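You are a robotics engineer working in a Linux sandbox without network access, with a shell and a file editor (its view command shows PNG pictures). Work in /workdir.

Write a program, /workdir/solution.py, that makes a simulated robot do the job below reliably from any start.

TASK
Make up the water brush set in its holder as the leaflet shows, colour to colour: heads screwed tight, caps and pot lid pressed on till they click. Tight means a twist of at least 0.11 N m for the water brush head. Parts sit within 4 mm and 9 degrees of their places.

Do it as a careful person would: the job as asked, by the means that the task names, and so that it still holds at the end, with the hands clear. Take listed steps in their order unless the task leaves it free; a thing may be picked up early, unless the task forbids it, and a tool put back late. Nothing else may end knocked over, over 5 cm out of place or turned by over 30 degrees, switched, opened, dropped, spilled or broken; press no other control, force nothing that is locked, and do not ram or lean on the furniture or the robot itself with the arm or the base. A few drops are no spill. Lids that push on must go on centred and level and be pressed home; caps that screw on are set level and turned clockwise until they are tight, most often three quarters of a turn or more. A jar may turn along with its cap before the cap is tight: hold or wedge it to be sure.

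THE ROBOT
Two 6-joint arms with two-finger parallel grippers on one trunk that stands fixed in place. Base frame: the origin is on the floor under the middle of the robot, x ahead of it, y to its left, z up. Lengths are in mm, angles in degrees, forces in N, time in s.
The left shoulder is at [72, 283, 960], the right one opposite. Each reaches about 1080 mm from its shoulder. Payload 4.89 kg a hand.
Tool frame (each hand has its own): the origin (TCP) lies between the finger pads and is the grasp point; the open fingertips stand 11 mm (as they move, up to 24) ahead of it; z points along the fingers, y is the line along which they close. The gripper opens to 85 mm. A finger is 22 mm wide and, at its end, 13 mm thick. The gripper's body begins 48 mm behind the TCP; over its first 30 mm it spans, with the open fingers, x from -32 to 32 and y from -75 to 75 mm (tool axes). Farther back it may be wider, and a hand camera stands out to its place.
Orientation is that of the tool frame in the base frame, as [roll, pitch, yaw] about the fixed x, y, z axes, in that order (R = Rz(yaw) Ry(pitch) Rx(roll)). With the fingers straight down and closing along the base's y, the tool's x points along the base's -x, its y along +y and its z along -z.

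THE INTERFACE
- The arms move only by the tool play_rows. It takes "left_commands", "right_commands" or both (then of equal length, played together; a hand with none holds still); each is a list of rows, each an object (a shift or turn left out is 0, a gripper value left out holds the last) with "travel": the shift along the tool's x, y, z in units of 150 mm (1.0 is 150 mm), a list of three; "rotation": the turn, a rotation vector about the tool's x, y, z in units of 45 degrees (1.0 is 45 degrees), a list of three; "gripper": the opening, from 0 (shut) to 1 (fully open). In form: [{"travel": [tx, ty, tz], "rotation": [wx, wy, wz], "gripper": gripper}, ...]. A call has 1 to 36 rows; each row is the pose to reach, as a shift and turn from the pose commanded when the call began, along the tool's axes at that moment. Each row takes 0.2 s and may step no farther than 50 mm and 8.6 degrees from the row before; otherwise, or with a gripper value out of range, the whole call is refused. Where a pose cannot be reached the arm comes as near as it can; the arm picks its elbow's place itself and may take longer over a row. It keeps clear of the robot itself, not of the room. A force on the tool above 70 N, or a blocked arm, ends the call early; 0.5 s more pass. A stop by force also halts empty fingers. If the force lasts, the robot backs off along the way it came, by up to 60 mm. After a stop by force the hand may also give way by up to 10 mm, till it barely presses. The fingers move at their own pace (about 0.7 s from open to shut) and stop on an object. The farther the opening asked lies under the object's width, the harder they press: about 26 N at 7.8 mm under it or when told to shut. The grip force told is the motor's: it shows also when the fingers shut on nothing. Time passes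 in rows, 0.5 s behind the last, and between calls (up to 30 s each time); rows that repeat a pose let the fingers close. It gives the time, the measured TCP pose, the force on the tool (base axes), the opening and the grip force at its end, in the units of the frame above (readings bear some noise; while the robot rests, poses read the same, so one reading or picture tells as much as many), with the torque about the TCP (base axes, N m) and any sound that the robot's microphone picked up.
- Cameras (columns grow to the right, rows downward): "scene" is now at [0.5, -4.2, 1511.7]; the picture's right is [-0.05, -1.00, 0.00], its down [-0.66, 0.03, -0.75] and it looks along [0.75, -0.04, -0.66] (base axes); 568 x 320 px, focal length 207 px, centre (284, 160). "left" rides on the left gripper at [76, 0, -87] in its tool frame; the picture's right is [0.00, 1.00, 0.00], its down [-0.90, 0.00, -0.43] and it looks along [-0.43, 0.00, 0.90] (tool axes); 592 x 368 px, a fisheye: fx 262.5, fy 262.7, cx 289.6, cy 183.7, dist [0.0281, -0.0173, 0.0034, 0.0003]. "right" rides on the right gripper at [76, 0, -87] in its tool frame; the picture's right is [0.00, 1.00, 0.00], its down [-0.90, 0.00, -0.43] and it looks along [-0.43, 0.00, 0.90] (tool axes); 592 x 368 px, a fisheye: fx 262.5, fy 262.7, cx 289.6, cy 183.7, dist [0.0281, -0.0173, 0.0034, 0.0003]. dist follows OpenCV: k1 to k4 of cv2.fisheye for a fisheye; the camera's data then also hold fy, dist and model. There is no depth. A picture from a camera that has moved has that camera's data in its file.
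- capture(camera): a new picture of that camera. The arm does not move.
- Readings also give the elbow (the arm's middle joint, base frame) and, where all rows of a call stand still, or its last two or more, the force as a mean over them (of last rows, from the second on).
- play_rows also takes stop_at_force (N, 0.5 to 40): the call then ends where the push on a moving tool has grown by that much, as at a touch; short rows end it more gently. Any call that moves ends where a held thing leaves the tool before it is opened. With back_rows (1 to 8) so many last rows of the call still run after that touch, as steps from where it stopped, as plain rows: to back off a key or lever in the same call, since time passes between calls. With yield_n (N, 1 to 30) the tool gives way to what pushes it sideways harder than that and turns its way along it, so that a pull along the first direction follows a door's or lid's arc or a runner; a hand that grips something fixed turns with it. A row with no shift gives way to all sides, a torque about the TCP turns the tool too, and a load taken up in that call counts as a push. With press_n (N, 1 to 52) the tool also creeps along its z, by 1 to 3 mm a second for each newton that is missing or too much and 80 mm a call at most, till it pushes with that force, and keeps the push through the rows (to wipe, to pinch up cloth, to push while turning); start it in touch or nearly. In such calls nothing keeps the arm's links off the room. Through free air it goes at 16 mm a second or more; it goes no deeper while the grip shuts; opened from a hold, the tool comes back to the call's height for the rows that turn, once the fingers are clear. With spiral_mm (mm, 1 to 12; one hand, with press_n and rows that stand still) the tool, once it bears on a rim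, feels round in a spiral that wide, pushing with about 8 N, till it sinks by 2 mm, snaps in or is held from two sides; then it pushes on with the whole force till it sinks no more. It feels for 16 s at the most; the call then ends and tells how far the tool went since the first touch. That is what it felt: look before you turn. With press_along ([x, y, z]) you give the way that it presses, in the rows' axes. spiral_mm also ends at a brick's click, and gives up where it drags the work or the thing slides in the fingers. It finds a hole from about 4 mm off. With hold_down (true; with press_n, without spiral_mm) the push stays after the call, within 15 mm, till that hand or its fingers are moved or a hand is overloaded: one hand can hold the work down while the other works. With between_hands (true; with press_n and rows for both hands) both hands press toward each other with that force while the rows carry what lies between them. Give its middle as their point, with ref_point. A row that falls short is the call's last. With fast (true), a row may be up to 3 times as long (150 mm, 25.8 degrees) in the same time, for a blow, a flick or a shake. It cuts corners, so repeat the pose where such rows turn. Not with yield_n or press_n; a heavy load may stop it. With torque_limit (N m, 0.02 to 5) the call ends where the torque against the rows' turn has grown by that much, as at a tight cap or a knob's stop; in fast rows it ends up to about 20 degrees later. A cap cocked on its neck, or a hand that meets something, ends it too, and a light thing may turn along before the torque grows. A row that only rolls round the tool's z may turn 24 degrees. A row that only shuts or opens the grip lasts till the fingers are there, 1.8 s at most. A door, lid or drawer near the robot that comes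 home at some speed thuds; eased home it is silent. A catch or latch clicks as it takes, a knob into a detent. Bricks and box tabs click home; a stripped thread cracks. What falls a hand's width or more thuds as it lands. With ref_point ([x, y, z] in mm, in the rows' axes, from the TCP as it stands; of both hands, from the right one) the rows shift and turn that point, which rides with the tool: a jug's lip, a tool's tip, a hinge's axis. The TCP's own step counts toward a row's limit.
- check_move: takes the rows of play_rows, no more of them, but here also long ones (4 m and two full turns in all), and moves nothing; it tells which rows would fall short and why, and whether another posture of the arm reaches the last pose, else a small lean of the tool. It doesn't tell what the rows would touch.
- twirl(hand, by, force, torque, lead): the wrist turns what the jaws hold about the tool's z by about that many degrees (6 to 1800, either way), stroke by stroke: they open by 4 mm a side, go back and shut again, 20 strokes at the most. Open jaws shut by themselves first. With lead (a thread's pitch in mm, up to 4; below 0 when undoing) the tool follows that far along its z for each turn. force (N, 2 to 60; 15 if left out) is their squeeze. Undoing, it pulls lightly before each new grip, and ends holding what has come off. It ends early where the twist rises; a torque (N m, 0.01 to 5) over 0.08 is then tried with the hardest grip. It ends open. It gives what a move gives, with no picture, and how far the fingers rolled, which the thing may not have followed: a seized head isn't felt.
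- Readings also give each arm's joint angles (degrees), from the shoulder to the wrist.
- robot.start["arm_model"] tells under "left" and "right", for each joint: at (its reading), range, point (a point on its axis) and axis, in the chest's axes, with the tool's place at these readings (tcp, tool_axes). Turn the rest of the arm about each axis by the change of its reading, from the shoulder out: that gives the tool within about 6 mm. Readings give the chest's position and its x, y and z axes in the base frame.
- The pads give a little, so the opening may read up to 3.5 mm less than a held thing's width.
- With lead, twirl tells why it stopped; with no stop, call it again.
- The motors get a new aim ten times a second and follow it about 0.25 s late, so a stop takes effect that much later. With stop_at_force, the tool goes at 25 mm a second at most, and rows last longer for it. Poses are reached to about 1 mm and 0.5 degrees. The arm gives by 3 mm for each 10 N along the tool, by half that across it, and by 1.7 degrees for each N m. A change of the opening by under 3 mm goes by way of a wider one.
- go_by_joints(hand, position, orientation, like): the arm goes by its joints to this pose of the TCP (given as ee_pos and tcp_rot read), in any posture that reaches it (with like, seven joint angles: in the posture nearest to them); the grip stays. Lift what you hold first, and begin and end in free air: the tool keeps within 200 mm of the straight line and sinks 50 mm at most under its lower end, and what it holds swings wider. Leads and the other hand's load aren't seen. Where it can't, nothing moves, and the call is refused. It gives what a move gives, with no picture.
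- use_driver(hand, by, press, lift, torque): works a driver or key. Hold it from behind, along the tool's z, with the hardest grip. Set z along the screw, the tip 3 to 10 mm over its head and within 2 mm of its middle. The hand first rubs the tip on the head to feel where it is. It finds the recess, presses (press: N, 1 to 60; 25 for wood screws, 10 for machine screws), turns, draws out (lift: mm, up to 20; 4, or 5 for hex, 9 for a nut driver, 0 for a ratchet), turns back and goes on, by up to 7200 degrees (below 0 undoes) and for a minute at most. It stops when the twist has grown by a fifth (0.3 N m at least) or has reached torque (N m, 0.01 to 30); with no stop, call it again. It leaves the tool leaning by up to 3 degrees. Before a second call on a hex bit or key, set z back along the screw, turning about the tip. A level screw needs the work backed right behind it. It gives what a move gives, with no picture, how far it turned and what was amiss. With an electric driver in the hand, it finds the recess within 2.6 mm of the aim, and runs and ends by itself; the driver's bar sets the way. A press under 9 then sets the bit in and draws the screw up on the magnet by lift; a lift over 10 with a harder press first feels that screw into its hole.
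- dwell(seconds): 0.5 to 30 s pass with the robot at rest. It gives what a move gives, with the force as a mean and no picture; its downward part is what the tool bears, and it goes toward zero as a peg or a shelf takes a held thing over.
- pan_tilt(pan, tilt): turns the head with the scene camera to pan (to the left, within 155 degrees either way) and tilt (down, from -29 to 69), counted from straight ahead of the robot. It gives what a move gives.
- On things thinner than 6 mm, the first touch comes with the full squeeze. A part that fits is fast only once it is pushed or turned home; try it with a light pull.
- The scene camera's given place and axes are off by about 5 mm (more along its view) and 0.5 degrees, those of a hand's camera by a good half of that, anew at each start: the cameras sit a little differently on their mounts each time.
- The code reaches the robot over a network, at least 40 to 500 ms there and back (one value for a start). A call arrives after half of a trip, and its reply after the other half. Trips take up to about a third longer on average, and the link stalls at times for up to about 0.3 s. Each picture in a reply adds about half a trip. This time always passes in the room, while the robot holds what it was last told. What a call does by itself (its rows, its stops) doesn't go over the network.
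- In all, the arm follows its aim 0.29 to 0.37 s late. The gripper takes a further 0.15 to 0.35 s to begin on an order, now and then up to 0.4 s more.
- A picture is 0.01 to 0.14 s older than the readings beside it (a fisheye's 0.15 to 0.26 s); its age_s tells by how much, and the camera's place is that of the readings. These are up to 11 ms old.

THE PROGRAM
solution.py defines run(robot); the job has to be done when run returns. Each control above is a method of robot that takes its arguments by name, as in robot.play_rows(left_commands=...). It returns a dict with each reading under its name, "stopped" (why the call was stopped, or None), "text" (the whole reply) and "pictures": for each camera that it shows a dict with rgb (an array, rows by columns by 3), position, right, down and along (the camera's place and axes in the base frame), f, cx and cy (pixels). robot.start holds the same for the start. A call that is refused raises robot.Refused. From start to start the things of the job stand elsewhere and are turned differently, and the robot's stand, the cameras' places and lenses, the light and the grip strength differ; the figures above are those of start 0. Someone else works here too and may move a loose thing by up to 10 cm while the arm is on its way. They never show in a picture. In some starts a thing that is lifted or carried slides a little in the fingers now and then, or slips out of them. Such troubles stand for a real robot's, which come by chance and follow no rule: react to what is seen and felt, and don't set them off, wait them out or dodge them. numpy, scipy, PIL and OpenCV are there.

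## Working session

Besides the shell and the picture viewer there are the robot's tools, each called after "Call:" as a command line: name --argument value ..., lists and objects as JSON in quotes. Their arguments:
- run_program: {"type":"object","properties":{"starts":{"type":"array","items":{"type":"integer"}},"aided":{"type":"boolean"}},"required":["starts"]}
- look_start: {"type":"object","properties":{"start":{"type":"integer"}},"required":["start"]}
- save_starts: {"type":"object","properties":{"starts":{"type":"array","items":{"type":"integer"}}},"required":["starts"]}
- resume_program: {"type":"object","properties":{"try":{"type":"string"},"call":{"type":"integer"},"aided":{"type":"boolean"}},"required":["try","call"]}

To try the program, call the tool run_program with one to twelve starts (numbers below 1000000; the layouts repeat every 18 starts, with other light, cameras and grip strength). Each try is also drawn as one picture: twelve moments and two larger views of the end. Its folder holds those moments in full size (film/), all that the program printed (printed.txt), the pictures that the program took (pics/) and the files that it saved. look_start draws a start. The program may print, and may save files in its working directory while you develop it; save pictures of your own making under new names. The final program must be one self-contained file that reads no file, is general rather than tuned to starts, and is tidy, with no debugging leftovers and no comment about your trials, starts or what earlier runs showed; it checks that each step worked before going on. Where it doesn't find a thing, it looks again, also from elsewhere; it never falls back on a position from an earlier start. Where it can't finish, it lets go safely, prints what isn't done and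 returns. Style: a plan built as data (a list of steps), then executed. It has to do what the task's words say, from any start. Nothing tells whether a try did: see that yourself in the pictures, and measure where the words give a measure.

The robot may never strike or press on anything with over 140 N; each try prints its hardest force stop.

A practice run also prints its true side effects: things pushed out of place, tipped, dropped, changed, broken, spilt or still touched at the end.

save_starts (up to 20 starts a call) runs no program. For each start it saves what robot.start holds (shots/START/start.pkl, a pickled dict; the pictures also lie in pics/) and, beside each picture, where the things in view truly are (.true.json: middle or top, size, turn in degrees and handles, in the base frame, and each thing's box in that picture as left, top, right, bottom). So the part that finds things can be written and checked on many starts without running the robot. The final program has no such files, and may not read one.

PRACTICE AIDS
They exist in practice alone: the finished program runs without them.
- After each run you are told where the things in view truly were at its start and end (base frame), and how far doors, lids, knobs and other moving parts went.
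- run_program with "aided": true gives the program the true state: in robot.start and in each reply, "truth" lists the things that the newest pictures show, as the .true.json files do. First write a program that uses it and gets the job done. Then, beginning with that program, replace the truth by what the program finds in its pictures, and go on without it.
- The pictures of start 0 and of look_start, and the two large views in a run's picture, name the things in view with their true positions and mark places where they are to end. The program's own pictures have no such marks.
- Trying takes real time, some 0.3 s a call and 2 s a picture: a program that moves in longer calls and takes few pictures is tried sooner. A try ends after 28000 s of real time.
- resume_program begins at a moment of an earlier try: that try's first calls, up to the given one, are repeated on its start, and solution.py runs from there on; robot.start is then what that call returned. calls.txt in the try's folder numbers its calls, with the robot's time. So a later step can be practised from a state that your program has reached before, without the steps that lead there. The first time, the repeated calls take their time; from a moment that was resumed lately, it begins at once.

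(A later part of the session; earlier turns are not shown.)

Call:
run_program --starts '[67,68,69,70,71,76]' --aided false

```text
start 67: the program ran to its end; ended at 1237 s after 627 calls; force stops 0; side effects: none; picture: runs/033_start67/film.png
truly, at the start (base frame, mm): water brush barrel middle [750.0, 105.0, 746.0], turned -91.0 degrees; water brush barrel middle [756.0, 15.0, 746.0], turned -128.0 degrees; water brush barrel middle [780.0, 165.0, 746.0], turned -93.0 degrees; water pot middle [694.0, -245.0, 761.0], turned 23.0 degrees; water brush head middle [687.0, 222.0, 763.0], turned 75.0 degrees; water brush cap middle [841.0, -7.0, 760.0], turned 70.0 degrees; water brush head middle [831.0, -223.0, 763.0], turned 22.0 degrees; water brush cap middle [871.0, -252.0, 760.0], turned -47.0 degrees; water brush head middle [691.0, 47.0, 762.0], turned -72.0 degrees; water brush cap middle [794.0, -189.0, 748.0], turned 10.0 degrees; water pot lid middle [772.0, -239.0, 746.0], turned -86.0 degrees; thick brush middle [812.0, 260.0, 757.0], turned -90.0 degrees; thin brush middle [812.0, 233.0, 755.0], turned -90.0 degrees; thick brush middle [812.0, 289.0, 757.0], turned -90.0 degrees; notched board middle [797.0, 305.0, 748.0], turned -90.0 degrees; thin brush middle [812.0, 320.0, 755.0], turned -90.0 degrees
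truly, at the end (base frame, mm): water brush barrel middle [891.0, 25.0, 791.0], turned -93.0 degrees; water brush barrel middle [891.0, -20.0, 791.0], turned -94.0 degrees; water brush barrel middle [891.0, -65.0, 791.0], turned -95.0 degrees; water pot middle [888.0, -129.0, 783.0], turned 44.0 degrees; water brush head middle [891.0, 25.0, 850.0], turned 41.0 degrees; water brush cap middle [891.0, 25.0, 863.0], turned 51.0 degrees; water brush head middle [891.0, -20.0, 850.0], turned 28.0 degrees; water brush cap middle [891.0, -20.0, 863.0], turned 12.0 degrees; water brush head middle [891.0, -65.0, 849.0], turned -57.0 degrees; water brush cap middle [891.0, -65.0, 863.0], turned 35.0 degrees; water pot lid middle [888.0, -129.0, 802.0], turned -64.0 degrees; brass knob middle [722.0, 485.0, 750.0], turned -90.0 degrees; thick brush middle [812.0, 376.0, 757.0], turned -90.0 degrees; thin brush middle [812.0, 349.0, 755.0], turned -90.0 degrees; thin brush middle [812.0, 320.0, 755.0], turned -90.0 degrees; notched board middle [797.0, 305.0, 748.0], turned -90.0 degrees
The green head is tight at 0.14 N m.
The blue head is tight at 0.16 N m.
The red head is tight at 0.19 N m.
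The green cap has clicked.
The blue cap has clicked.
The red cap has clicked.
The yellow lid has clicked.
The water brush set is made up.

start 68: the program ran to its end; ended at 1318 s after 613 calls; force stops 0; side effects: none; picture: runs/033_start68/film.png
truly, at the start (base frame, mm): water brush barrel middle [731.0, 46.0, 746.0], turned -92.0 degrees; water brush barrel middle [748.0, -4.0, 746.0], turned -94.0 degrees; water brush barrel middle [758.0, 128.0, 746.0], turned -91.0 degrees; water pot middle [726.0, -259.0, 761.0], turned -48.0 degrees; water brush head middle [879.0, 112.0, 763.0], turned -113.0 degrees; water brush cap middle [850.0, 48.0, 760.0], turned 23.0 degrees; water brush head middle [813.0, -251.0, 763.0], turned -31.0 degrees; water brush cap middle [813.0, 47.0, 760.0], turned 67.0 degrees; water brush head middle [818.0, -11.0, 762.0], turned 159.0 degrees; water brush cap middle [714.0, -81.0, 748.0], turned 92.0 degrees; water pot lid middle [878.0, -270.0, 746.0], turned -173.0 degrees; peg board middle [776.0, -112.0, 747.0], turned -88.0 degrees; thin brush middle [812.0, 183.0, 755.0], turned -90.0 degrees; thick brush middle [812.0, 210.0, 757.0], turned -90.0 degrees; thick brush middle [812.0, 239.0, 757.0], turned -90.0 degrees; notched board middle [797.0, 255.0, 748.0], turned -90.0 degrees
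truly, at the end (base frame, mm): water brush barrel middle [891.0, -25.0, 791.0], turned -93.0 degrees; water brush barrel middle [891.0, -70.0, 791.0], turned -95.0 degrees; water brush barrel middle [891.0, -115.0, 791.0], turned -94.0 degrees; water pot middle [890.0, -179.0, 783.0], turned -27.0 degrees; water brush head middle [891.0, -25.0, 850.0], turned -155.0 degrees; water brush cap middle [891.0, -25.0, 863.0], turned 2.0 degrees; water brush head middle [891.0, -70.0, 850.0], turned -26.0 degrees; water brush cap middle [891.0, -70.0, 863.0], turned 69.0 degrees; water brush head middle [891.0, -115.0, 849.0], turned 175.0 degrees; water brush cap middle [891.0, -115.0, 863.0], turned -119.0 degrees; water pot lid middle [890.0, -179.0, 802.0], turned 156.0 degrees; brass knob middle [722.0, 435.0, 750.0], turned -90.0 degrees; spacer sleeve middle [782.0, 545.0, 760.0], turned -90.0 degrees; thick brush middle [812.0, 326.0, 757.0], turned -90.0 degrees; thin brush middle [812.0, 299.0, 755.0], turned -90.0 degrees; thin brush middle [812.0, 270.0, 755.0], turned -90.0 degrees
The green head is tight at 0.16 N m.
The blue head is tight at 0.17 N m.
The red head is tight at 0.18 N m.
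The green cap has clicked.
The blue cap has clicked.
The red cap has clicked.
The yellow lid has clicked.
The water brush set is made up.

start 69: the program ran to its end; ended at 1484 s after 572 calls; force stops 0; side effects: none; picture: runs/033_start69/film.png
truly, at the start (base frame, mm): water brush barrel middle [791.0, 238.0, 746.0], turned -76.0 degrees; water brush barrel middle [760.0, 191.0, 746.0], turned -94.0 degrees; water brush barrel middle [859.0, 321.0, 746.0], turned -107.0 degrees; water pot middle [725.0, -45.0, 761.0], turned 60.0 degrees; water brush head middle [690.0, 77.0, 763.0], turned 67.0 degrees; water brush cap middle [816.0, 182.0, 760.0], turned 167.0 degrees; water brush head middle [774.0, 337.0, 763.0], turned 59.0 degrees; water brush cap middle [896.0, -92.0, 760.0], turned -82.0 degrees; water brush head middle [785.0, -9.0, 762.0], turned 72.0 degrees; water brush cap middle [842.0, 127.0, 760.0], turned 113.0 degrees; water pot lid middle [822.0, -86.0, 746.0], turned -96.0 degrees; thin brush middle [812.0, 383.0, 755.0], turned -90.0 degrees; thick brush middle [812.0, 410.0, 757.0], turned -90.0 degrees; thick brush middle [812.0, 439.0, 757.0], turned -90.0 degrees; notched board middle [797.0, 455.0, 748.0], turned -90.0 degrees; thin brush middle [812.0, 470.0, 755.0], turned -90.0 degrees
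truly, at the end (base frame, mm): water brush barrel middle [891.0, 175.0, 791.0], turned -95.0 degrees; water brush barrel middle [891.0, 130.0, 791.0], turned -94.0 degrees; water brush barrel middle [891.0, 85.0, 791.0], turned -94.0 degrees; water pot middle [889.0, 21.0, 783.0], turned 81.0 degrees; water brush head middle [891.0, 175.0, 850.0], turned 32.0 degrees; water brush cap middle [891.0, 175.0, 863.0], turned 148.0 degrees; water brush head middle [891.0, 130.0, 850.0], turned 155.0 degrees; water brush cap middle [891.0, 130.0, 863.0], turned -23.0 degrees; water brush head middle [891.0, 85.0, 849.0], turned 88.0 degrees; water brush cap middle [891.0, 85.0, 863.0], turned 133.0 degrees; water pot lid middle [889.0, 21.0, 802.0], turned -76.0 degrees; thick brush middle [812.0, 410.0, 757.0], turned -90.0 degrees; thick brush middle [812.0, 439.0, 757.0], turned -90.0 degrees; thin brush middle [812.0, 383.0, 755.0], turned -90.0 degrees; notched board middle [797.0, 455.0, 748.0], turned -90.0 degrees; thin brush middle [812.0, 470.0, 755.0], turned -90.0 degrees
Setback: the blue barrel is not seen where it was.
The green head is tight at 0.16 N m.
The blue head is tight at 0.19 N m.
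The red head is tight at 0.18 N m.
The green cap has clicked.
The blue cap has clicked.
The red cap has clicked.
The yellow lid has clicked.
The water brush set is made up.

start 70: the program ran to its end; ended at 1188 s after 559 calls; force stops 0; side effects: none; picture: runs/033_start70/film.png
truly, at the start (base frame, mm): water brush barrel middle [749.0, 190.0, 746.0], turned -81.0 degrees; water brush barrel middle [696.0, 122.0, 746.0], turned -89.0 degrees; water brush barrel middle [730.0, 247.0, 746.0], turned -72.0 degrees; water pot middle [696.0, -70.0, 761.0], turned -97.0 degrees; water brush head middle [646.0, -46.0, 763.0], turned 159.0 degrees; water brush cap middle [626.0, 68.0, 760.0], turned 22.0 degrees; water brush head middle [776.0, 28.0, 763.0], turned 35.0 degrees; water brush cap middle [733.0, -146.0, 760.0], turned 106.0 degrees; water brush head middle [776.0, -29.0, 762.0], turned -97.0 degrees; water brush cap middle [657.0, -139.0, 760.0], turned 19.0 degrees; water pot lid middle [785.0, -146.0, 746.0], turned -90.0 degrees; thin brush middle [762.0, 333.0, 755.0], turned -90.0 degrees; thick brush middle [762.0, 360.0, 757.0], turned -90.0 degrees; thick brush middle [762.0, 389.0, 757.0], turned -90.0 degrees; thin brush middle [762.0, 420.0, 755.0], turned -90.0 degrees; notched board middle [747.0, 405.0, 748.0], turned -90.0 degrees
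truly, at the end (base frame, mm): water brush barrel middle [841.0, 125.0, 791.0], turned -93.0 degrees; water brush barrel middle [841.0, 80.0, 791.0], turned -94.0 degrees; water brush barrel middle [841.0, 35.0, 791.0], turned -93.0 degrees; water pot middle [840.0, -29.0, 783.0], turned -81.0 degrees; water brush head middle [841.0, 125.0, 850.0], turned -116.0 degrees; water brush cap middle [841.0, 125.0, 863.0], turned 2.0 degrees; water brush head middle [841.0, 80.0, 850.0], turned 51.0 degrees; water brush cap middle [841.0, 80.0, 863.0], turned 107.0 degrees; water brush head middle [841.0, 35.0, 849.0], turned -73.0 degrees; water brush cap middle [841.0, 35.0, 863.0], turned 40.0 degrees; water pot lid middle [840.0, -29.0, 802.0], turned -50.0 degrees; thick brush middle [762.0, 389.0, 757.0], turned -90.0 degrees; thin brush middle [762.0, 420.0, 755.0], turned -90.0 degrees; thin brush middle [762.0, 449.0, 755.0], turned -90.0 degrees; notched board middle [747.0, 405.0, 748.0], turned -90.0 degrees; thick brush middle [762.0, 476.0, 757.0], turned -90.0 degrees
The green head is tight at 0.15 N m.
The blue head is tight at 0.16 N m.
The red head is tight at 0.17 N m.
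The green cap has clicked.
The blue cap has clicked.
The red cap has clicked.
Setback: the yellow lid is not in the fingers.
The yellow lid has clicked.
The water brush set is made up.

start 71: the program ran to its end; ended at 1387 s after 672 calls; force stops 0; side effects: none; picture: runs/033_start71/film.png
truly, at the start (base frame, mm): water brush barrel middle [784.0, 90.0, 746.0], turned -96.0 degrees; water brush barrel middle [770.0, 19.0, 746.0], turned -87.0 degrees; water brush barrel middle [755.0, 135.0, 746.0], turned -91.0 degrees; water pot middle [813.0, -240.0, 761.0], turned -160.0 degrees; water brush head middle [694.0, -12.0, 763.0], turned -145.0 degrees; water brush cap middle [693.0, -75.0, 760.0], turned 71.0 degrees; water brush head middle [827.0, -8.0, 747.0], turned 104.0 degrees; water brush cap middle [712.0, -191.0, 760.0], turned 44.0 degrees; water brush head middle [723.0, 78.0, 762.0], turned -67.0 degrees; water brush cap middle [932.0, 227.0, 760.0], turned -135.0 degrees; water pot lid middle [719.0, -261.0, 746.0], turned 0.0 degrees; thin brush middle [812.0, 233.0, 755.0], turned -90.0 degrees; thick brush middle [812.0, 260.0, 757.0], turned -90.0 degrees; thick brush middle [812.0, 289.0, 757.0], turned -90.0 degrees; notched board middle [797.0, 305.0, 748.0], turned -90.0 degrees; thin brush middle [812.0, 320.0, 755.0], turned -90.0 degrees
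truly, at the end (base frame, mm): water brush barrel middle [891.0, 25.0, 791.0], turned -90.0 degrees; water brush barrel middle [891.0, -20.0, 791.0], turned -93.0 degrees; water brush barrel middle [891.0, -65.0, 791.0], turned -94.0 degrees; water pot middle [889.0, -130.0, 783.0], turned -137.0 degrees; water brush head middle [891.0, 25.0, 850.0], turned -175.0 degrees; water brush cap middle [891.0, 25.0, 863.0], turned 53.0 degrees; water brush head middle [891.0, -20.0, 850.0], turned 154.0 degrees; water brush cap middle [891.0, -20.0, 863.0], turned 105.0 degrees; water brush head middle [891.0, -65.0, 849.0], turned -151.0 degrees; water brush cap middle [891.0, -65.0, 863.0], turned -116.0 degrees; water pot lid middle [889.0, -130.0, 802.0], turned 26.0 degrees; brass knob middle [722.0, 485.0, 750.0], turned -90.0 degrees; thick brush middle [812.0, 376.0, 757.0], turned -90.0 degrees; thin brush middle [812.0, 349.0, 755.0], turned -90.0 degrees; thin brush middle [812.0, 320.0, 755.0], turned -90.0 degrees; notched board middle [797.0, 305.0, 748.0], turned -90.0 degrees
The green head is tight at 0.15 N m.
The blue head is tight at 0.22 N m.
The red head is tight at 0.23 N m.
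The green cap has clicked.
The blue cap has clicked.
The red cap has clicked.
Setback: the right arm stopped in row 11 (right hand): the held thing left the tool; the commanded pose is now the measured one.
The yellow lid has clicked.
The water brush set is made up.

start 76: the program ran to its end; ended at 1300 s after 580 calls; force stops 0; side effects: none; picture: runs/033_start76/film.png
truly, at the start (base frame, mm): water brush barrel middle [852.0, 185.0, 746.0], turned -85.0 degrees; water brush barrel middle [834.0, 87.0, 746.0], turned -59.0 degrees; water brush barrel middle [742.0, 178.0, 746.0], turned -70.0 degrees; water pot middle [712.0, -219.0, 761.0], turned -158.0 degrees; water brush head middle [715.0, 65.0, 763.0], turned 173.0 degrees; water brush cap middle [843.0, -90.0, 760.0], turned -147.0 degrees; water brush head middle [778.0, -196.0, 763.0], turned 80.0 degrees; water brush cap middle [782.0, -257.0, 760.0], turned -177.0 degrees; water brush head middle [755.0, 68.0, 762.0], turned -88.0 degrees; water brush cap middle [703.0, -166.0, 760.0], turned -97.0 degrees; water pot lid middle [845.0, -200.0, 746.0], turned 54.0 degrees; thin brush middle [812.0, 233.0, 755.0], turned -90.0 degrees; thick brush middle [812.0, 260.0, 757.0], turned -90.0 degrees; thick brush middle [812.0, 289.0, 757.0], turned -90.0 degrees; notched board middle [797.0, 305.0, 748.0], turned -90.0 degrees; thin brush middle [812.0, 320.0, 755.0], turned -90.0 degrees
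truly, at the end (base frame, mm): water brush barrel middle [891.0, 25.0, 791.0], turned -94.0 degrees; water brush barrel middle [891.0, -20.0, 791.0], turned -95.0 degrees; water brush barrel middle [891.0, -65.0, 791.0], turned -94.0 degrees; water pot middle [888.0, -130.0, 783.0], turned -140.0 degrees; water brush head middle [891.0, 25.0, 850.0], turned 139.0 degrees; water brush cap middle [891.0, 25.0, 863.0], turned -167.0 degrees; water brush head middle [891.0, -20.0, 850.0], turned 83.0 degrees; water brush cap middle [891.0, -20.0, 863.0], turned -176.0 degrees; water brush head middle [891.0, -65.0, 849.0], turned -72.0 degrees; water brush cap middle [891.0, -65.0, 863.0], turned -59.0 degrees; water pot lid middle [888.0, -130.0, 802.0], turned 40.0 degrees; brass knob middle [722.0, 485.0, 750.0], turned -90.0 degrees; thick brush middle [812.0, 376.0, 757.0], turned -90.0 degrees; thin brush middle [812.0, 349.0, 755.0], turned -90.0 degrees; thin brush middle [812.0, 320.0, 755.0], turned -90.0 degrees; notched board middle [797.0, 305.0, 748.0], turned -90.0 degrees
The green head is tight at 0.18 N m.
The blue head is tight at 0.16 N m.
The red head is tight at 0.18 N m.
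The green cap has clicked.
The blue cap has clicked.
The red cap has clicked.
The yellow lid has clicked.
The water brush set is made up.
```

```bash
cd /workdir; cat dev/ends.py; python dev/ends.py 033
```

```text
import glob,sys,numpy as np,cv2
from PIL import Image
ims=[]
for d in sorted(glob.glob(f'/workdir/runs/{sys.argv[1]}_start*'),key=lambda d:int(d.split('start')[1])):
    fs=sorted(glob.glob(d+'/pics/*.png'),key=lambda f:int(f.split('/')[-1].split('_')[0]))
    im=np.array(Image.open(fs[-1]).convert('RGB'))[::-1,::-1][20:330,130:520].copy()
    cv2.putText(im,d.split('_')[-1],(4,300),0,.6,(255,0,255),2); ims.append(im)
ims+=[ims[0]*0]*(-len(ims)%4)
Image.fromarray(np.vstack([np.hstack(ims[i:i+4]) for i in range(0,len(ims),4)])).save('/workdir/pics/t.png')
```

View /workdir/pics/t.png

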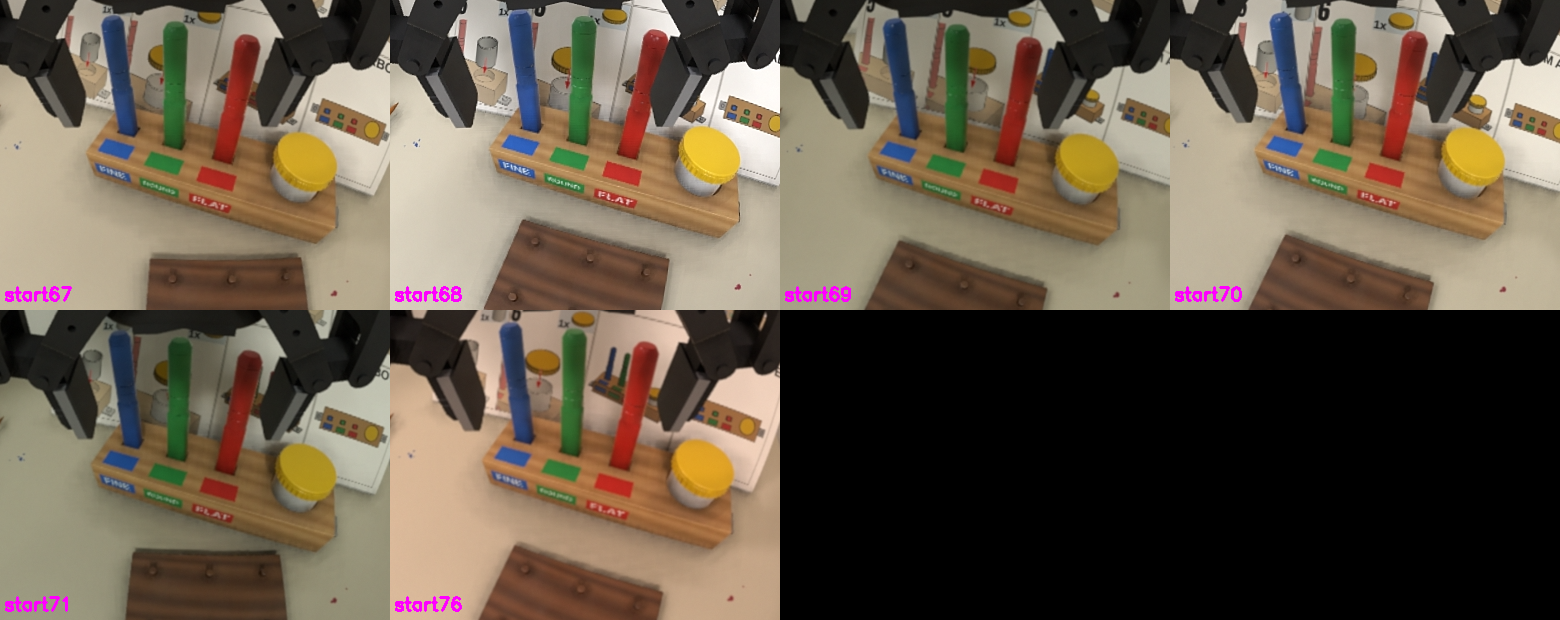

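```bash
cd /workdir && cmp solution.py dev/candidate_033.py && echo same; wc -l solution.py
```

```text
same
1630 solution.py
```

Call:
run_program --starts '[77,78,81,90,93,102]' --aided false

```text
start 77: the program ran to its end; ended at 1244 s after 562 calls; force stops 0; side effects: none; picture: runs/034_start77/film.png
truly, at the start (base frame, mm): water brush barrel middle [687.0, 50.0, 746.0], turned -94.0 degrees; water brush barrel middle [750.0, -12.0, 746.0], turned -91.0 degrees; water brush barrel middle [808.0, 112.0, 746.0], turned -89.0 degrees; water pot middle [682.0, -264.0, 761.0], turned 162.0 degrees; water brush head middle [765.0, -57.0, 763.0], turned -29.0 degrees; water brush cap middle [663.0, -24.0, 760.0], turned 10.0 degrees; water brush head middle [787.0, -302.0, 763.0], turned -13.0 degrees; water brush cap middle [642.0, -203.0, 760.0], turned 98.0 degrees; water brush head middle [738.0, 99.0, 762.0], turned 86.0 degrees; water brush cap middle [693.0, 109.0, 760.0], turned 54.0 degrees; water pot lid middle [840.0, -289.0, 746.0], turned 90.0 degrees; thick brush middle [762.0, 210.0, 757.0], turned -90.0 degrees; thin brush middle [762.0, 183.0, 755.0], turned -90.0 degrees; thick brush middle [762.0, 239.0, 757.0], turned -90.0 degrees; thin brush middle [762.0, 270.0, 755.0], turned -90.0 degrees; notched board middle [747.0, 255.0, 748.0], turned -90.0 degrees
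truly, at the end (base frame, mm): water brush barrel middle [841.0, -25.0, 791.0], turned -94.0 degrees; water brush barrel middle [841.0, -70.0, 791.0], turned -95.0 degrees; water brush barrel middle [841.0, -115.0, 791.0], turned -94.0 degrees; water pot middle [840.0, -179.0, 783.0], turned 178.0 degrees; water brush head middle [841.0, -25.0, 850.0], turned -82.0 degrees; water brush cap middle [841.0, -25.0, 863.0], turned -7.0 degrees; water brush head middle [841.0, -70.0, 850.0], turned -10.0 degrees; water brush cap middle [841.0, -70.0, 863.0], turned 101.0 degrees; water brush head middle [841.0, -115.0, 849.0], turned -7.0 degrees; water brush cap middle [841.0, -115.0, 863.0], turned 74.0 degrees; water pot lid middle [840.0, -179.0, 802.0], turned 83.0 degrees; brass knob middle [672.0, 435.0, 750.0], turned -90.0 degrees; spacer sleeve middle [732.0, 545.0, 760.0], turned -90.0 degrees; thick brush middle [762.0, 326.0, 757.0], turned -90.0 degrees; thin brush middle [762.0, 299.0, 755.0], turned -90.0 degrees; thin brush middle [762.0, 270.0, 755.0], turned -90.0 degrees
The green head is tight at 0.17 N m.
The blue head is tight at 0.12 N m.
The red head is tight at 0.19 N m.
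The green cap has clicked.
The blue cap has clicked.
The red cap has clicked.
The yellow lid has clicked.
The water brush set is made up.

start 78: the program ran to its end; ended at 1625 s after 713 calls; force stops 0; side effects: none; picture: runs/034_start78/film.png
truly, at the start (base frame, mm): water brush barrel middle [853.0, 179.0, 746.0], turned -87.0 degrees; water brush barrel middle [760.0, 41.0, 746.0], turned -94.0 degrees; water brush barrel middle [866.0, 119.0, 746.0], turned -84.0 degrees; water pot middle [697.0, -183.0, 761.0], turned 90.0 degrees; water brush head middle [731.0, 120.0, 763.0], turned 131.0 degrees; water brush cap middle [785.0, 135.0, 760.0], turned -64.0 degrees; water brush head middle [766.0, -82.0, 771.0], turned -22.0 degrees; water brush cap middle [724.0, -260.0, 760.0], turned -111.0 degrees; water brush head middle [809.0, 27.0, 762.0], turned -36.0 degrees; water brush cap middle [774.0, 96.0, 760.0], turned 71.0 degrees; water pot lid middle [808.0, -208.0, 746.0], turned -124.0 degrees; thick brush middle [812.0, 260.0, 757.0], turned -90.0 degrees; thin brush middle [812.0, 233.0, 755.0], turned -90.0 degrees; thick brush middle [812.0, 289.0, 757.0], turned -90.0 degrees; notched board middle [797.0, 305.0, 748.0], turned -90.0 degrees; thin brush middle [812.0, 320.0, 755.0], turned -90.0 degrees
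truly, at the end (base frame, mm): water brush barrel middle [891.0, 25.0, 791.0], turned -93.0 degrees; water brush barrel middle [891.0, -20.0, 791.0], turned -93.0 degrees; water brush barrel middle [891.0, -65.0, 791.0], turned -93.0 degrees; water pot middle [890.0, -129.0, 783.0], turned 105.0 degrees; water brush head middle [891.0, 25.0, 850.0], turned 87.0 degrees; water brush cap middle [891.0, 25.0, 863.0], turned -42.0 degrees; water brush head middle [891.0, -20.0, 850.0], turned -74.0 degrees; water brush cap middle [891.0, -20.0, 863.0], turned -51.0 degrees; water brush head middle [891.0, -65.0, 849.0], turned -79.0 degrees; water brush cap middle [891.0, -65.0, 863.0], turned 91.0 degrees; water pot lid middle [890.0, -129.0, 802.0], turned -108.0 degrees; brass knob middle [722.0, 485.0, 750.0], turned -90.0 degrees; thick brush middle [812.0, 376.0, 757.0], turned -90.0 degrees; thin brush middle [812.0, 349.0, 755.0], turned -90.0 degrees; thin brush middle [812.0, 320.0, 755.0], turned -90.0 degrees; spacer sleeve middle [782.0, 595.0, 760.0], turned -90.0 degrees
Setback: the red barrel is not in the fingers.
The green head is tight at 0.15 N m.
The blue head is tight at 0.21 N m.
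The red head is tight at 0.17 N m.
The green cap has clicked.
The blue cap has clicked.
The red cap has clicked.
The yellow lid has clicked.
The water brush set is made up.

start 81: the program ran to its end; ended at 1366 s after 731 calls; force stops 0; side effects: none; picture: runs/034_start81/film.png
truly, at the start (base frame, mm): water brush barrel middle [733.0, 78.0, 746.0], turned -91.0 degrees; water brush barrel middle [732.0, 34.0, 746.0], turned -88.0 degrees; water brush barrel middle [863.0, 107.0, 746.0], turned -96.0 degrees; water pot middle [718.0, -198.0, 761.0], turned 104.0 degrees; water brush head middle [857.0, -275.0, 763.0], turned -177.0 degrees; water brush cap middle [733.0, 110.0, 748.0], turned -148.0 degrees; water brush head middle [741.0, 168.0, 763.0], turned 59.0 degrees; water brush cap middle [780.0, -210.0, 760.0], turned -125.0 degrees; water brush head middle [831.0, -145.0, 762.0], turned -102.0 degrees; water brush cap middle [694.0, -21.0, 748.0], turned 88.0 degrees; water pot lid middle [834.0, -208.0, 746.0], turned -70.0 degrees; thin brush middle [812.0, 233.0, 755.0], turned -90.0 degrees; thick brush middle [812.0, 260.0, 757.0], turned -90.0 degrees; thick brush middle [812.0, 289.0, 757.0], turned -90.0 degrees; notched board middle [797.0, 305.0, 748.0], turned -90.0 degrees; thin brush middle [812.0, 320.0, 755.0], turned -90.0 degrees
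truly, at the end (base frame, mm): water brush barrel middle [891.0, 25.0, 791.0], turned -93.0 degrees; water brush barrel middle [891.0, -20.0, 791.0], turned -94.0 degrees; water brush barrel middle [891.0, -65.0, 791.0], turned -94.0 degrees; water pot middle [890.0, -130.0, 783.0], turned 124.0 degrees; water brush head middle [891.0, 25.0, 850.0], turned 151.0 degrees; water brush cap middle [891.0, 25.0, 863.0], turned 15.0 degrees; water brush head middle [891.0, -20.0, 850.0], turned 65.0 degrees; water brush cap middle [891.0, -20.0, 863.0], turned -123.0 degrees; water brush head middle [891.0, -65.0, 849.0], turned -76.0 degrees; water brush cap middle [891.0, -65.0, 863.0], turned -55.0 degrees; water pot lid middle [890.0, -130.0, 802.0], turned -60.0 degrees; brass knob middle [722.0, 485.0, 750.0], turned -90.0 degrees; thick brush middle [812.0, 376.0, 757.0], turned -90.0 degrees; thin brush middle [812.0, 349.0, 755.0], turned -90.0 degrees; thin brush middle [812.0, 320.0, 755.0], turned -90.0 degrees; notched board middle [797.0, 305.0, 748.0], turned -90.0 degrees
The green head is tight at 0.15 N m.
The blue head is tight at 0.17 N m.
The red head is tight at 0.19 N m.
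The green cap has clicked.
The blue cap has clicked.
The red cap has clicked.
The yellow lid has clicked.
The water brush set is made up.

start 90: the program ran to its end; ended at 1307 s after 635 calls; force stops 0; side effects: none; picture: runs/034_start90/film.png
truly, at the start (base frame, mm): water brush barrel middle [785.0, 82.0, 746.0], turned -86.0 degrees; water brush barrel middle [764.0, 39.0, 746.0], turned -90.0 degrees; water brush barrel middle [744.0, 125.0, 746.0], turned -85.0 degrees; water pot middle [748.0, -245.0, 761.0], turned 0.0 degrees; water brush head middle [796.0, -96.0, 771.0], turned -117.0 degrees; water brush cap middle [703.0, 83.0, 760.0], turned -149.0 degrees; water brush head middle [761.0, -139.0, 763.0], turned -145.0 degrees; water brush cap middle [825.0, 137.0, 760.0], turned -136.0 degrees; water brush head middle [821.0, 189.0, 762.0], turned 118.0 degrees; water brush cap middle [837.0, 36.0, 760.0], turned 121.0 degrees; water pot lid middle [846.0, -197.0, 746.0], turned -129.0 degrees; thin brush middle [812.0, 349.0, 755.0], turned -90.0 degrees; thick brush middle [812.0, 376.0, 757.0], turned -90.0 degrees; thin brush middle [812.0, 320.0, 755.0], turned -90.0 degrees; thick brush middle [812.0, 289.0, 757.0], turned -90.0 degrees; notched board middle [797.0, 305.0, 748.0], turned -90.0 degrees
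truly, at the end (base frame, mm): water brush barrel middle [891.0, 25.0, 791.0], turned -94.0 degrees; water brush barrel middle [891.0, -20.0, 791.0], turned -94.0 degrees; water brush barrel middle [891.0, -65.0, 791.0], turned -92.0 degrees; water pot middle [889.0, -129.0, 783.0], turned 21.0 degrees; water brush head middle [891.0, 25.0, 850.0], turned -61.0 degrees; water brush cap middle [891.0, 25.0, 863.0], turned -170.0 degrees; water brush head middle [891.0, -20.0, 850.0], turned -53.0 degrees; water brush cap middle [891.0, -20.0, 863.0], turned -135.0 degrees; water brush head middle [891.0, -65.0, 849.0], turned 124.0 degrees; water brush cap middle [891.0, -65.0, 863.0], turned 141.0 degrees; water pot lid middle [889.0, -129.0, 802.0], turned -115.0 degrees; brass knob middle [722.0, 485.0, 750.0], turned -90.0 degrees; thick brush middle [812.0, 376.0, 757.0], turned -90.0 degrees; thin brush middle [812.0, 349.0, 755.0], turned -90.0 degrees; thin brush middle [812.0, 320.0, 755.0], turned -90.0 degrees; notched board middle [797.0, 305.0, 748.0], turned -90.0 degrees
The green head is tight at 0.15 N m.
The blue head is tight at 0.18 N m.
The red head is tight at 0.18 N m.
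The green cap has clicked.
The blue cap has clicked.
The red cap has clicked.
Setback: the yellow lid is not in the fingers.
The yellow lid has clicked.
The water brush set is made up.

start 93: the program ran to its end; ended at 1460 s after 662 calls; force stops 0; side effects: none; picture: runs/034_start93/film.png
truly, at the start (base frame, mm): water brush barrel middle [741.0, 101.0, 746.0], turned -92.0 degrees; water brush barrel middle [689.0, 44.0, 746.0], turned -71.0 degrees; water brush barrel middle [770.0, 160.0, 746.0], turned -114.0 degrees; water pot middle [650.0, -193.0, 761.0], turned 25.0 degrees; water brush head middle [833.0, -219.0, 763.0], turned 135.0 degrees; water brush cap middle [735.0, -196.0, 760.0], turned -99.0 degrees; water brush head middle [782.0, -121.0, 763.0], turned -91.0 degrees; water brush cap middle [884.0, -229.0, 760.0], turned -178.0 degrees; water brush head middle [693.0, 140.0, 762.0], turned 167.0 degrees; water brush cap middle [766.0, 59.0, 760.0], turned -143.0 degrees; water pot lid middle [754.0, -227.0, 746.0], turned -75.0 degrees; thin brush middle [762.0, 233.0, 755.0], turned -90.0 degrees; thick brush middle [762.0, 260.0, 757.0], turned -90.0 degrees; thick brush middle [762.0, 289.0, 757.0], turned -90.0 degrees; notched board middle [747.0, 305.0, 748.0], turned -90.0 degrees; thin brush middle [762.0, 320.0, 755.0], turned -90.0 degrees
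truly, at the end (base frame, mm): water brush barrel middle [841.0, 25.0, 791.0], turned -94.0 degrees; water brush barrel middle [841.0, -20.0, 791.0], turned 87.0 degrees; water brush barrel middle [841.0, -65.0, 791.0], turned -95.0 degrees; water pot middle [839.0, -130.0, 783.0], turned 45.0 degrees; water brush head middle [841.0, 25.0, 850.0], turned 52.0 degrees; water brush cap middle [841.0, 25.0, 863.0], turned -109.0 degrees; water brush head middle [841.0, -20.0, 850.0], turned -85.0 degrees; water brush cap middle [841.0, -20.0, 863.0], turned -177.0 degrees; water brush head middle [841.0, -65.0, 849.0], turned -171.0 degrees; water brush cap middle [841.0, -65.0, 863.0], turned -126.0 degrees; water pot lid middle [839.0, -130.0, 802.0], turned -54.0 degrees; brass knob middle [672.0, 485.0, 750.0], turned -90.0 degrees; thick brush middle [762.0, 376.0, 757.0], turned -90.0 degrees; thin brush middle [762.0, 349.0, 755.0], turned -90.0 degrees; thin brush middle [762.0, 320.0, 755.0], turned -90.0 degrees; notched board middle [747.0, 305.0, 748.0], turned -90.0 degrees
Setback: the left arm stopped in row 10 (left hand): the held thing left the tool; the commanded pose is now the measured one.
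The green head is tight at 0.16 N m.
The blue head is tight at 0.12 N m.
The red head is tight at 0.21 N m.
The green cap has clicked.
The blue cap has clicked.
The red cap has clicked.
The yellow lid has clicked.
The water brush set is made up.

start 102: the program ran to its end; ended at 1253 s after 596 calls; force stops 0; side effects: none; picture: runs/034_start102/film.png
truly, at the start (base frame, mm): water brush barrel middle [710.0, 144.0, 746.0], turned -87.0 degrees; water brush barrel middle [737.0, 87.0, 746.0], turned -90.0 degrees; water brush barrel middle [703.0, 211.0, 746.0], turned -114.0 degrees; water pot middle [705.0, -122.0, 761.0], turned -179.0 degrees; water brush head middle [673.0, 85.0, 747.0], turned 9.0 degrees; water brush cap middle [669.0, -13.0, 768.0], turned 101.0 degrees; water brush head middle [801.0, 162.0, 763.0], turned -123.0 degrees; water brush cap middle [678.0, 171.0, 760.0], turned -92.0 degrees; water brush head middle [769.0, 208.0, 762.0], turned 174.0 degrees; water brush cap middle [835.0, -176.0, 760.0], turned 15.0 degrees; water pot lid middle [734.0, -201.0, 746.0], turned 24.0 degrees; thick brush middle [762.0, 339.0, 757.0], turned -90.0 degrees; thick brush middle [762.0, 310.0, 757.0], turned -90.0 degrees; thin brush middle [762.0, 283.0, 755.0], turned -90.0 degrees; thin brush middle [762.0, 370.0, 755.0], turned -90.0 degrees; thin brush middle [762.0, 399.0, 755.0], turned -90.0 degrees
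truly, at the end (base frame, mm): water brush barrel middle [841.0, 75.0, 791.0], turned -92.0 degrees; water brush barrel middle [841.0, 30.0, 791.0], turned -95.0 degrees; water brush barrel middle [841.0, -15.0, 791.0], turned -92.0 degrees; water pot middle [839.0, -80.0, 783.0], turned -159.0 degrees; water brush head middle [841.0, 75.0, 850.0], turned 48.0 degrees; water brush cap middle [841.0, 75.0, 863.0], turned 84.0 degrees; water brush head middle [841.0, 30.0, 850.0], turned -108.0 degrees; water brush cap middle [841.0, 30.0, 863.0], turned -94.0 degrees; water brush head middle [841.0, -15.0, 849.0], turned -149.0 degrees; water brush cap middle [841.0, -15.0, 863.0], turned 38.0 degrees; water pot lid middle [839.0, -80.0, 802.0], turned 45.0 degrees; brass knob middle [672.0, 535.0, 750.0], turned -90.0 degrees; thick brush middle [762.0, 426.0, 757.0], turned -90.0 degrees; thin brush middle [762.0, 399.0, 755.0], turned -90.0 degrees; thin brush middle [762.0, 370.0, 755.0], turned -90.0 degrees; thick brush middle [762.0, 339.0, 757.0], turned -90.0 degrees
Setback: something is in the way of the green barrel.
The green head is tight at 0.14 N m.
The blue head is tight at 0.20 N m.
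The red head is tight at 0.20 N m.
The green cap has clicked.
The blue cap has clicked.
The red cap has clicked.
The yellow lid has clicked.
The water brush set is made up.
```

```bash
cd /workdir && python dev/ends.py 034; cmp solution.py dev/candidate_033.py && echo same; ls runs/034_start93; cat runs/034_start93/printed.txt
```

```text
same
calls.txt
film
film.png
pics
printed.txt
solution.py
Setback: the left arm stopped in row 10 (left hand): the held thing left the tool; the commanded pose is now the measured one.
The green head is tight at 0.16 N m.
The blue head is tight at 0.12 N m.
The red head is tight at 0.21 N m.
The green cap has clicked.
The blue cap has clicked.
The red cap has clicked.
The yellow lid has clicked.
The water brush set is made up.
```

View /workdir/pics/t.png

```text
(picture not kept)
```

```bash
cd /workdir && cmp solution.py dev/candidate_033.py && cmp solution.py runs/034_start102/solution.py && echo same; python -m py_compile solution.py && echo compiles; grep -nE "open\(|imread|imwrite|pickle|truth|np\.load|np\.save|DEBUG|SABOT|start ?[0-9]" solution.py; echo ---; grep -nE "TIGHT|is tight" solution.py; echo ---; cat runs/033_start*/printed.txt runs/034_start*/printed.txt | grep -E "Setback" ; cat runs/033_start*/printed.txt runs/034_start*/printed.txt | grep -oE "tight at [0-9.]+" | sort | uniq -c
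```

```text
same
compiles
---
1362:TIGHT, THREAD_LEAD, MOST_TURNS = 0.11, 1.5, 6
1508:                if np.mean(twists[-count:]) > TIGHT + surety:
1509:                    print(f"The {part} is tight at {np.mean(twists[-count:]):.2f} N m.")
1512:            heading -= np.clip(30 * (TIGHT + 0.055 - twists[-1]), 1.5, 4)
---
Setback: the blue barrel is not seen where it was.
Setback: the yellow lid is not in the fingers.
Setback: the right arm stopped in row 11 (right hand): the held thing left the tool; the commanded pose is now the measured one.
Setback: something is in the way of the green barrel.
Setback: the red barrel is not in the fingers.
Setback: the yellow lid is not in the fingers.
Setback: the left arm stopped in row 10 (left hand): the held thing left the tool; the commanded pose is now the measured one.
      2 tight at 0.12
      2 tight at 0.14
      5 tight at 0.15
      6 tight at 0.16
      5 tight at 0.17
      6 tight at 0.18
      4 tight at 0.19
      2 tight at 0.20
      2 tight at 0.21
      1 tight at 0.22
      1 tight at 0.23
```

```bash
cd /workdir && n=$(grep -n "is tight" solution.py | head -1 | cut -d: -f1); sed -n "$((n-75)),$((n+12))p" solution.py
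```

```text
        grip_part(bench, arm, part, grasp)
        arm.sounds = ""
    arm = bench.load.arm
    for _ in range(24):
        clicked = "snap" in arm.sounds
        arm.play([shifted(arm.pose, -1.5 * Z)] * 2)
        if clicked or arm.reading("wrist_force")[2] > HOME_FORCE:
            print(f"The {part} {'has clicked' if 'snap' in arm.sounds else 'goes no farther'}.")
            part.fast = True
            return
    raise Setback(f"the {part} does not click")


def let_go(bench, step):
    """Opens the hand, rises and looks whether the part stands on its seat."""
    if bench.load:
        arm, part, bench.load = bench.load.arm, step.part, None
        arm.grip(opening(part.kind))
        arm.rise(lift_off(part.kind), settle=3)
        where = on_seat(part, step.seat(bench), [bench.look(arm)])
        if where is None:
            raise Setback(f"the {part} is not on its seat")
        part.pose = where


def plan_stroke(bench, step):
    """The arm that can turn the part farthest at one go, and the headings of that stroke, clockwise."""
    part, room = step.part, bench.room(step.part, *step.stack)
    best = (None, [])
    for arm in nearest_arms(bench, part.middle):
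        stroke = []
        for heading in range(110, -111, -5):
            grasp = standing_grasp(part.kind, step.seat(bench)[:3, 3], heading)
            free = margin(arm, room, grasp, opening(part.kind), lift_off(part.kind) + 5) >= 2 * ENOUGH
            stroke = stroke + [heading] if free else []
            best = max(best, (arm, stroke), key=lambda rival: len(rival[1]))
    arm, stroke = best
    if len(stroke) < 6:
        raise Setback(f"there is no room to turn the {part}")
    surplus = max(len(stroke) - 19, 0) // 2
    return arm, stroke[surplus:len(stroke) - surplus]


def twist(arm, axis):
    """The torque about a vertical axis that resists a clockwise turn."""
    torques = []
    for _ in range(6):
        arm.wait()
        lever = (arm.pose[:3, 3] - axis) / 1000
        torques.append(arm.reading("moment")[2] + np.cross(lever, arm.reading("mean force"))[2])
    return np.mean(torques)


def screw_tight(bench, step):
    """Turns the head clockwise, stroke by stroke, until it resists with the twist that is asked."""
    part, seat = step.part, step.seat(bench)[:3, 3]
    if part.fast:
        return
    arm, stroke = plan_stroke(bench, step)
    height, turned = float(np.clip(part.pose[2, 3] - seat[2], 0, 4.5)), 0
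    way_back = [*np.linspace(stroke[-1], stroke[0], int(len(stroke) / 1.5) + 2)[1:], stroke[0]]

    def grasp(heading):
        sunk = THREAD_LEAD * (turned + stroke[0] - heading) / 360
        return standing_grasp(part.kind, seat + (max(height - sunk, 0) + 0.7) * Z, heading)

    bench.travel(arm, shifted(grasp(stroke[0]), lift_off(part.kind) * Z), opening(part.kind))
    grip_part(bench, arm, part, grasp(stroke[0]))
    while turned < 360 * MOST_TURNS:
        arm.play([grasp(heading) for heading in stroke[1:]], torque_limit=0.12)
        heading, twists = bearing(arm.pose[:, 2]), [0] * 8
        while heading > stroke[-1] + 2:
            twists.append(twist(arm, seat))
            for count, surety in TWIST_SURETY:
                if np.mean(twists[-count:]) > TIGHT + surety:
                    print(f"The {part} is tight at {np.mean(twists[-count:]):.2f} N m.")
                    part.fast = True
                    return
            heading -= np.clip(30 * (TIGHT + 0.055 - twists[-1]), 1.5, 4)
            arm.move(grasp(heading))
        turned += stroke[0] - stroke[-1]
        arm.grip(opening(part.kind))
        arm.play([grasp(heading) for heading in way_back])
        arm.grip(0)
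        check_load(bench)
    raise Setback(f"the {part} does not get tight")
```

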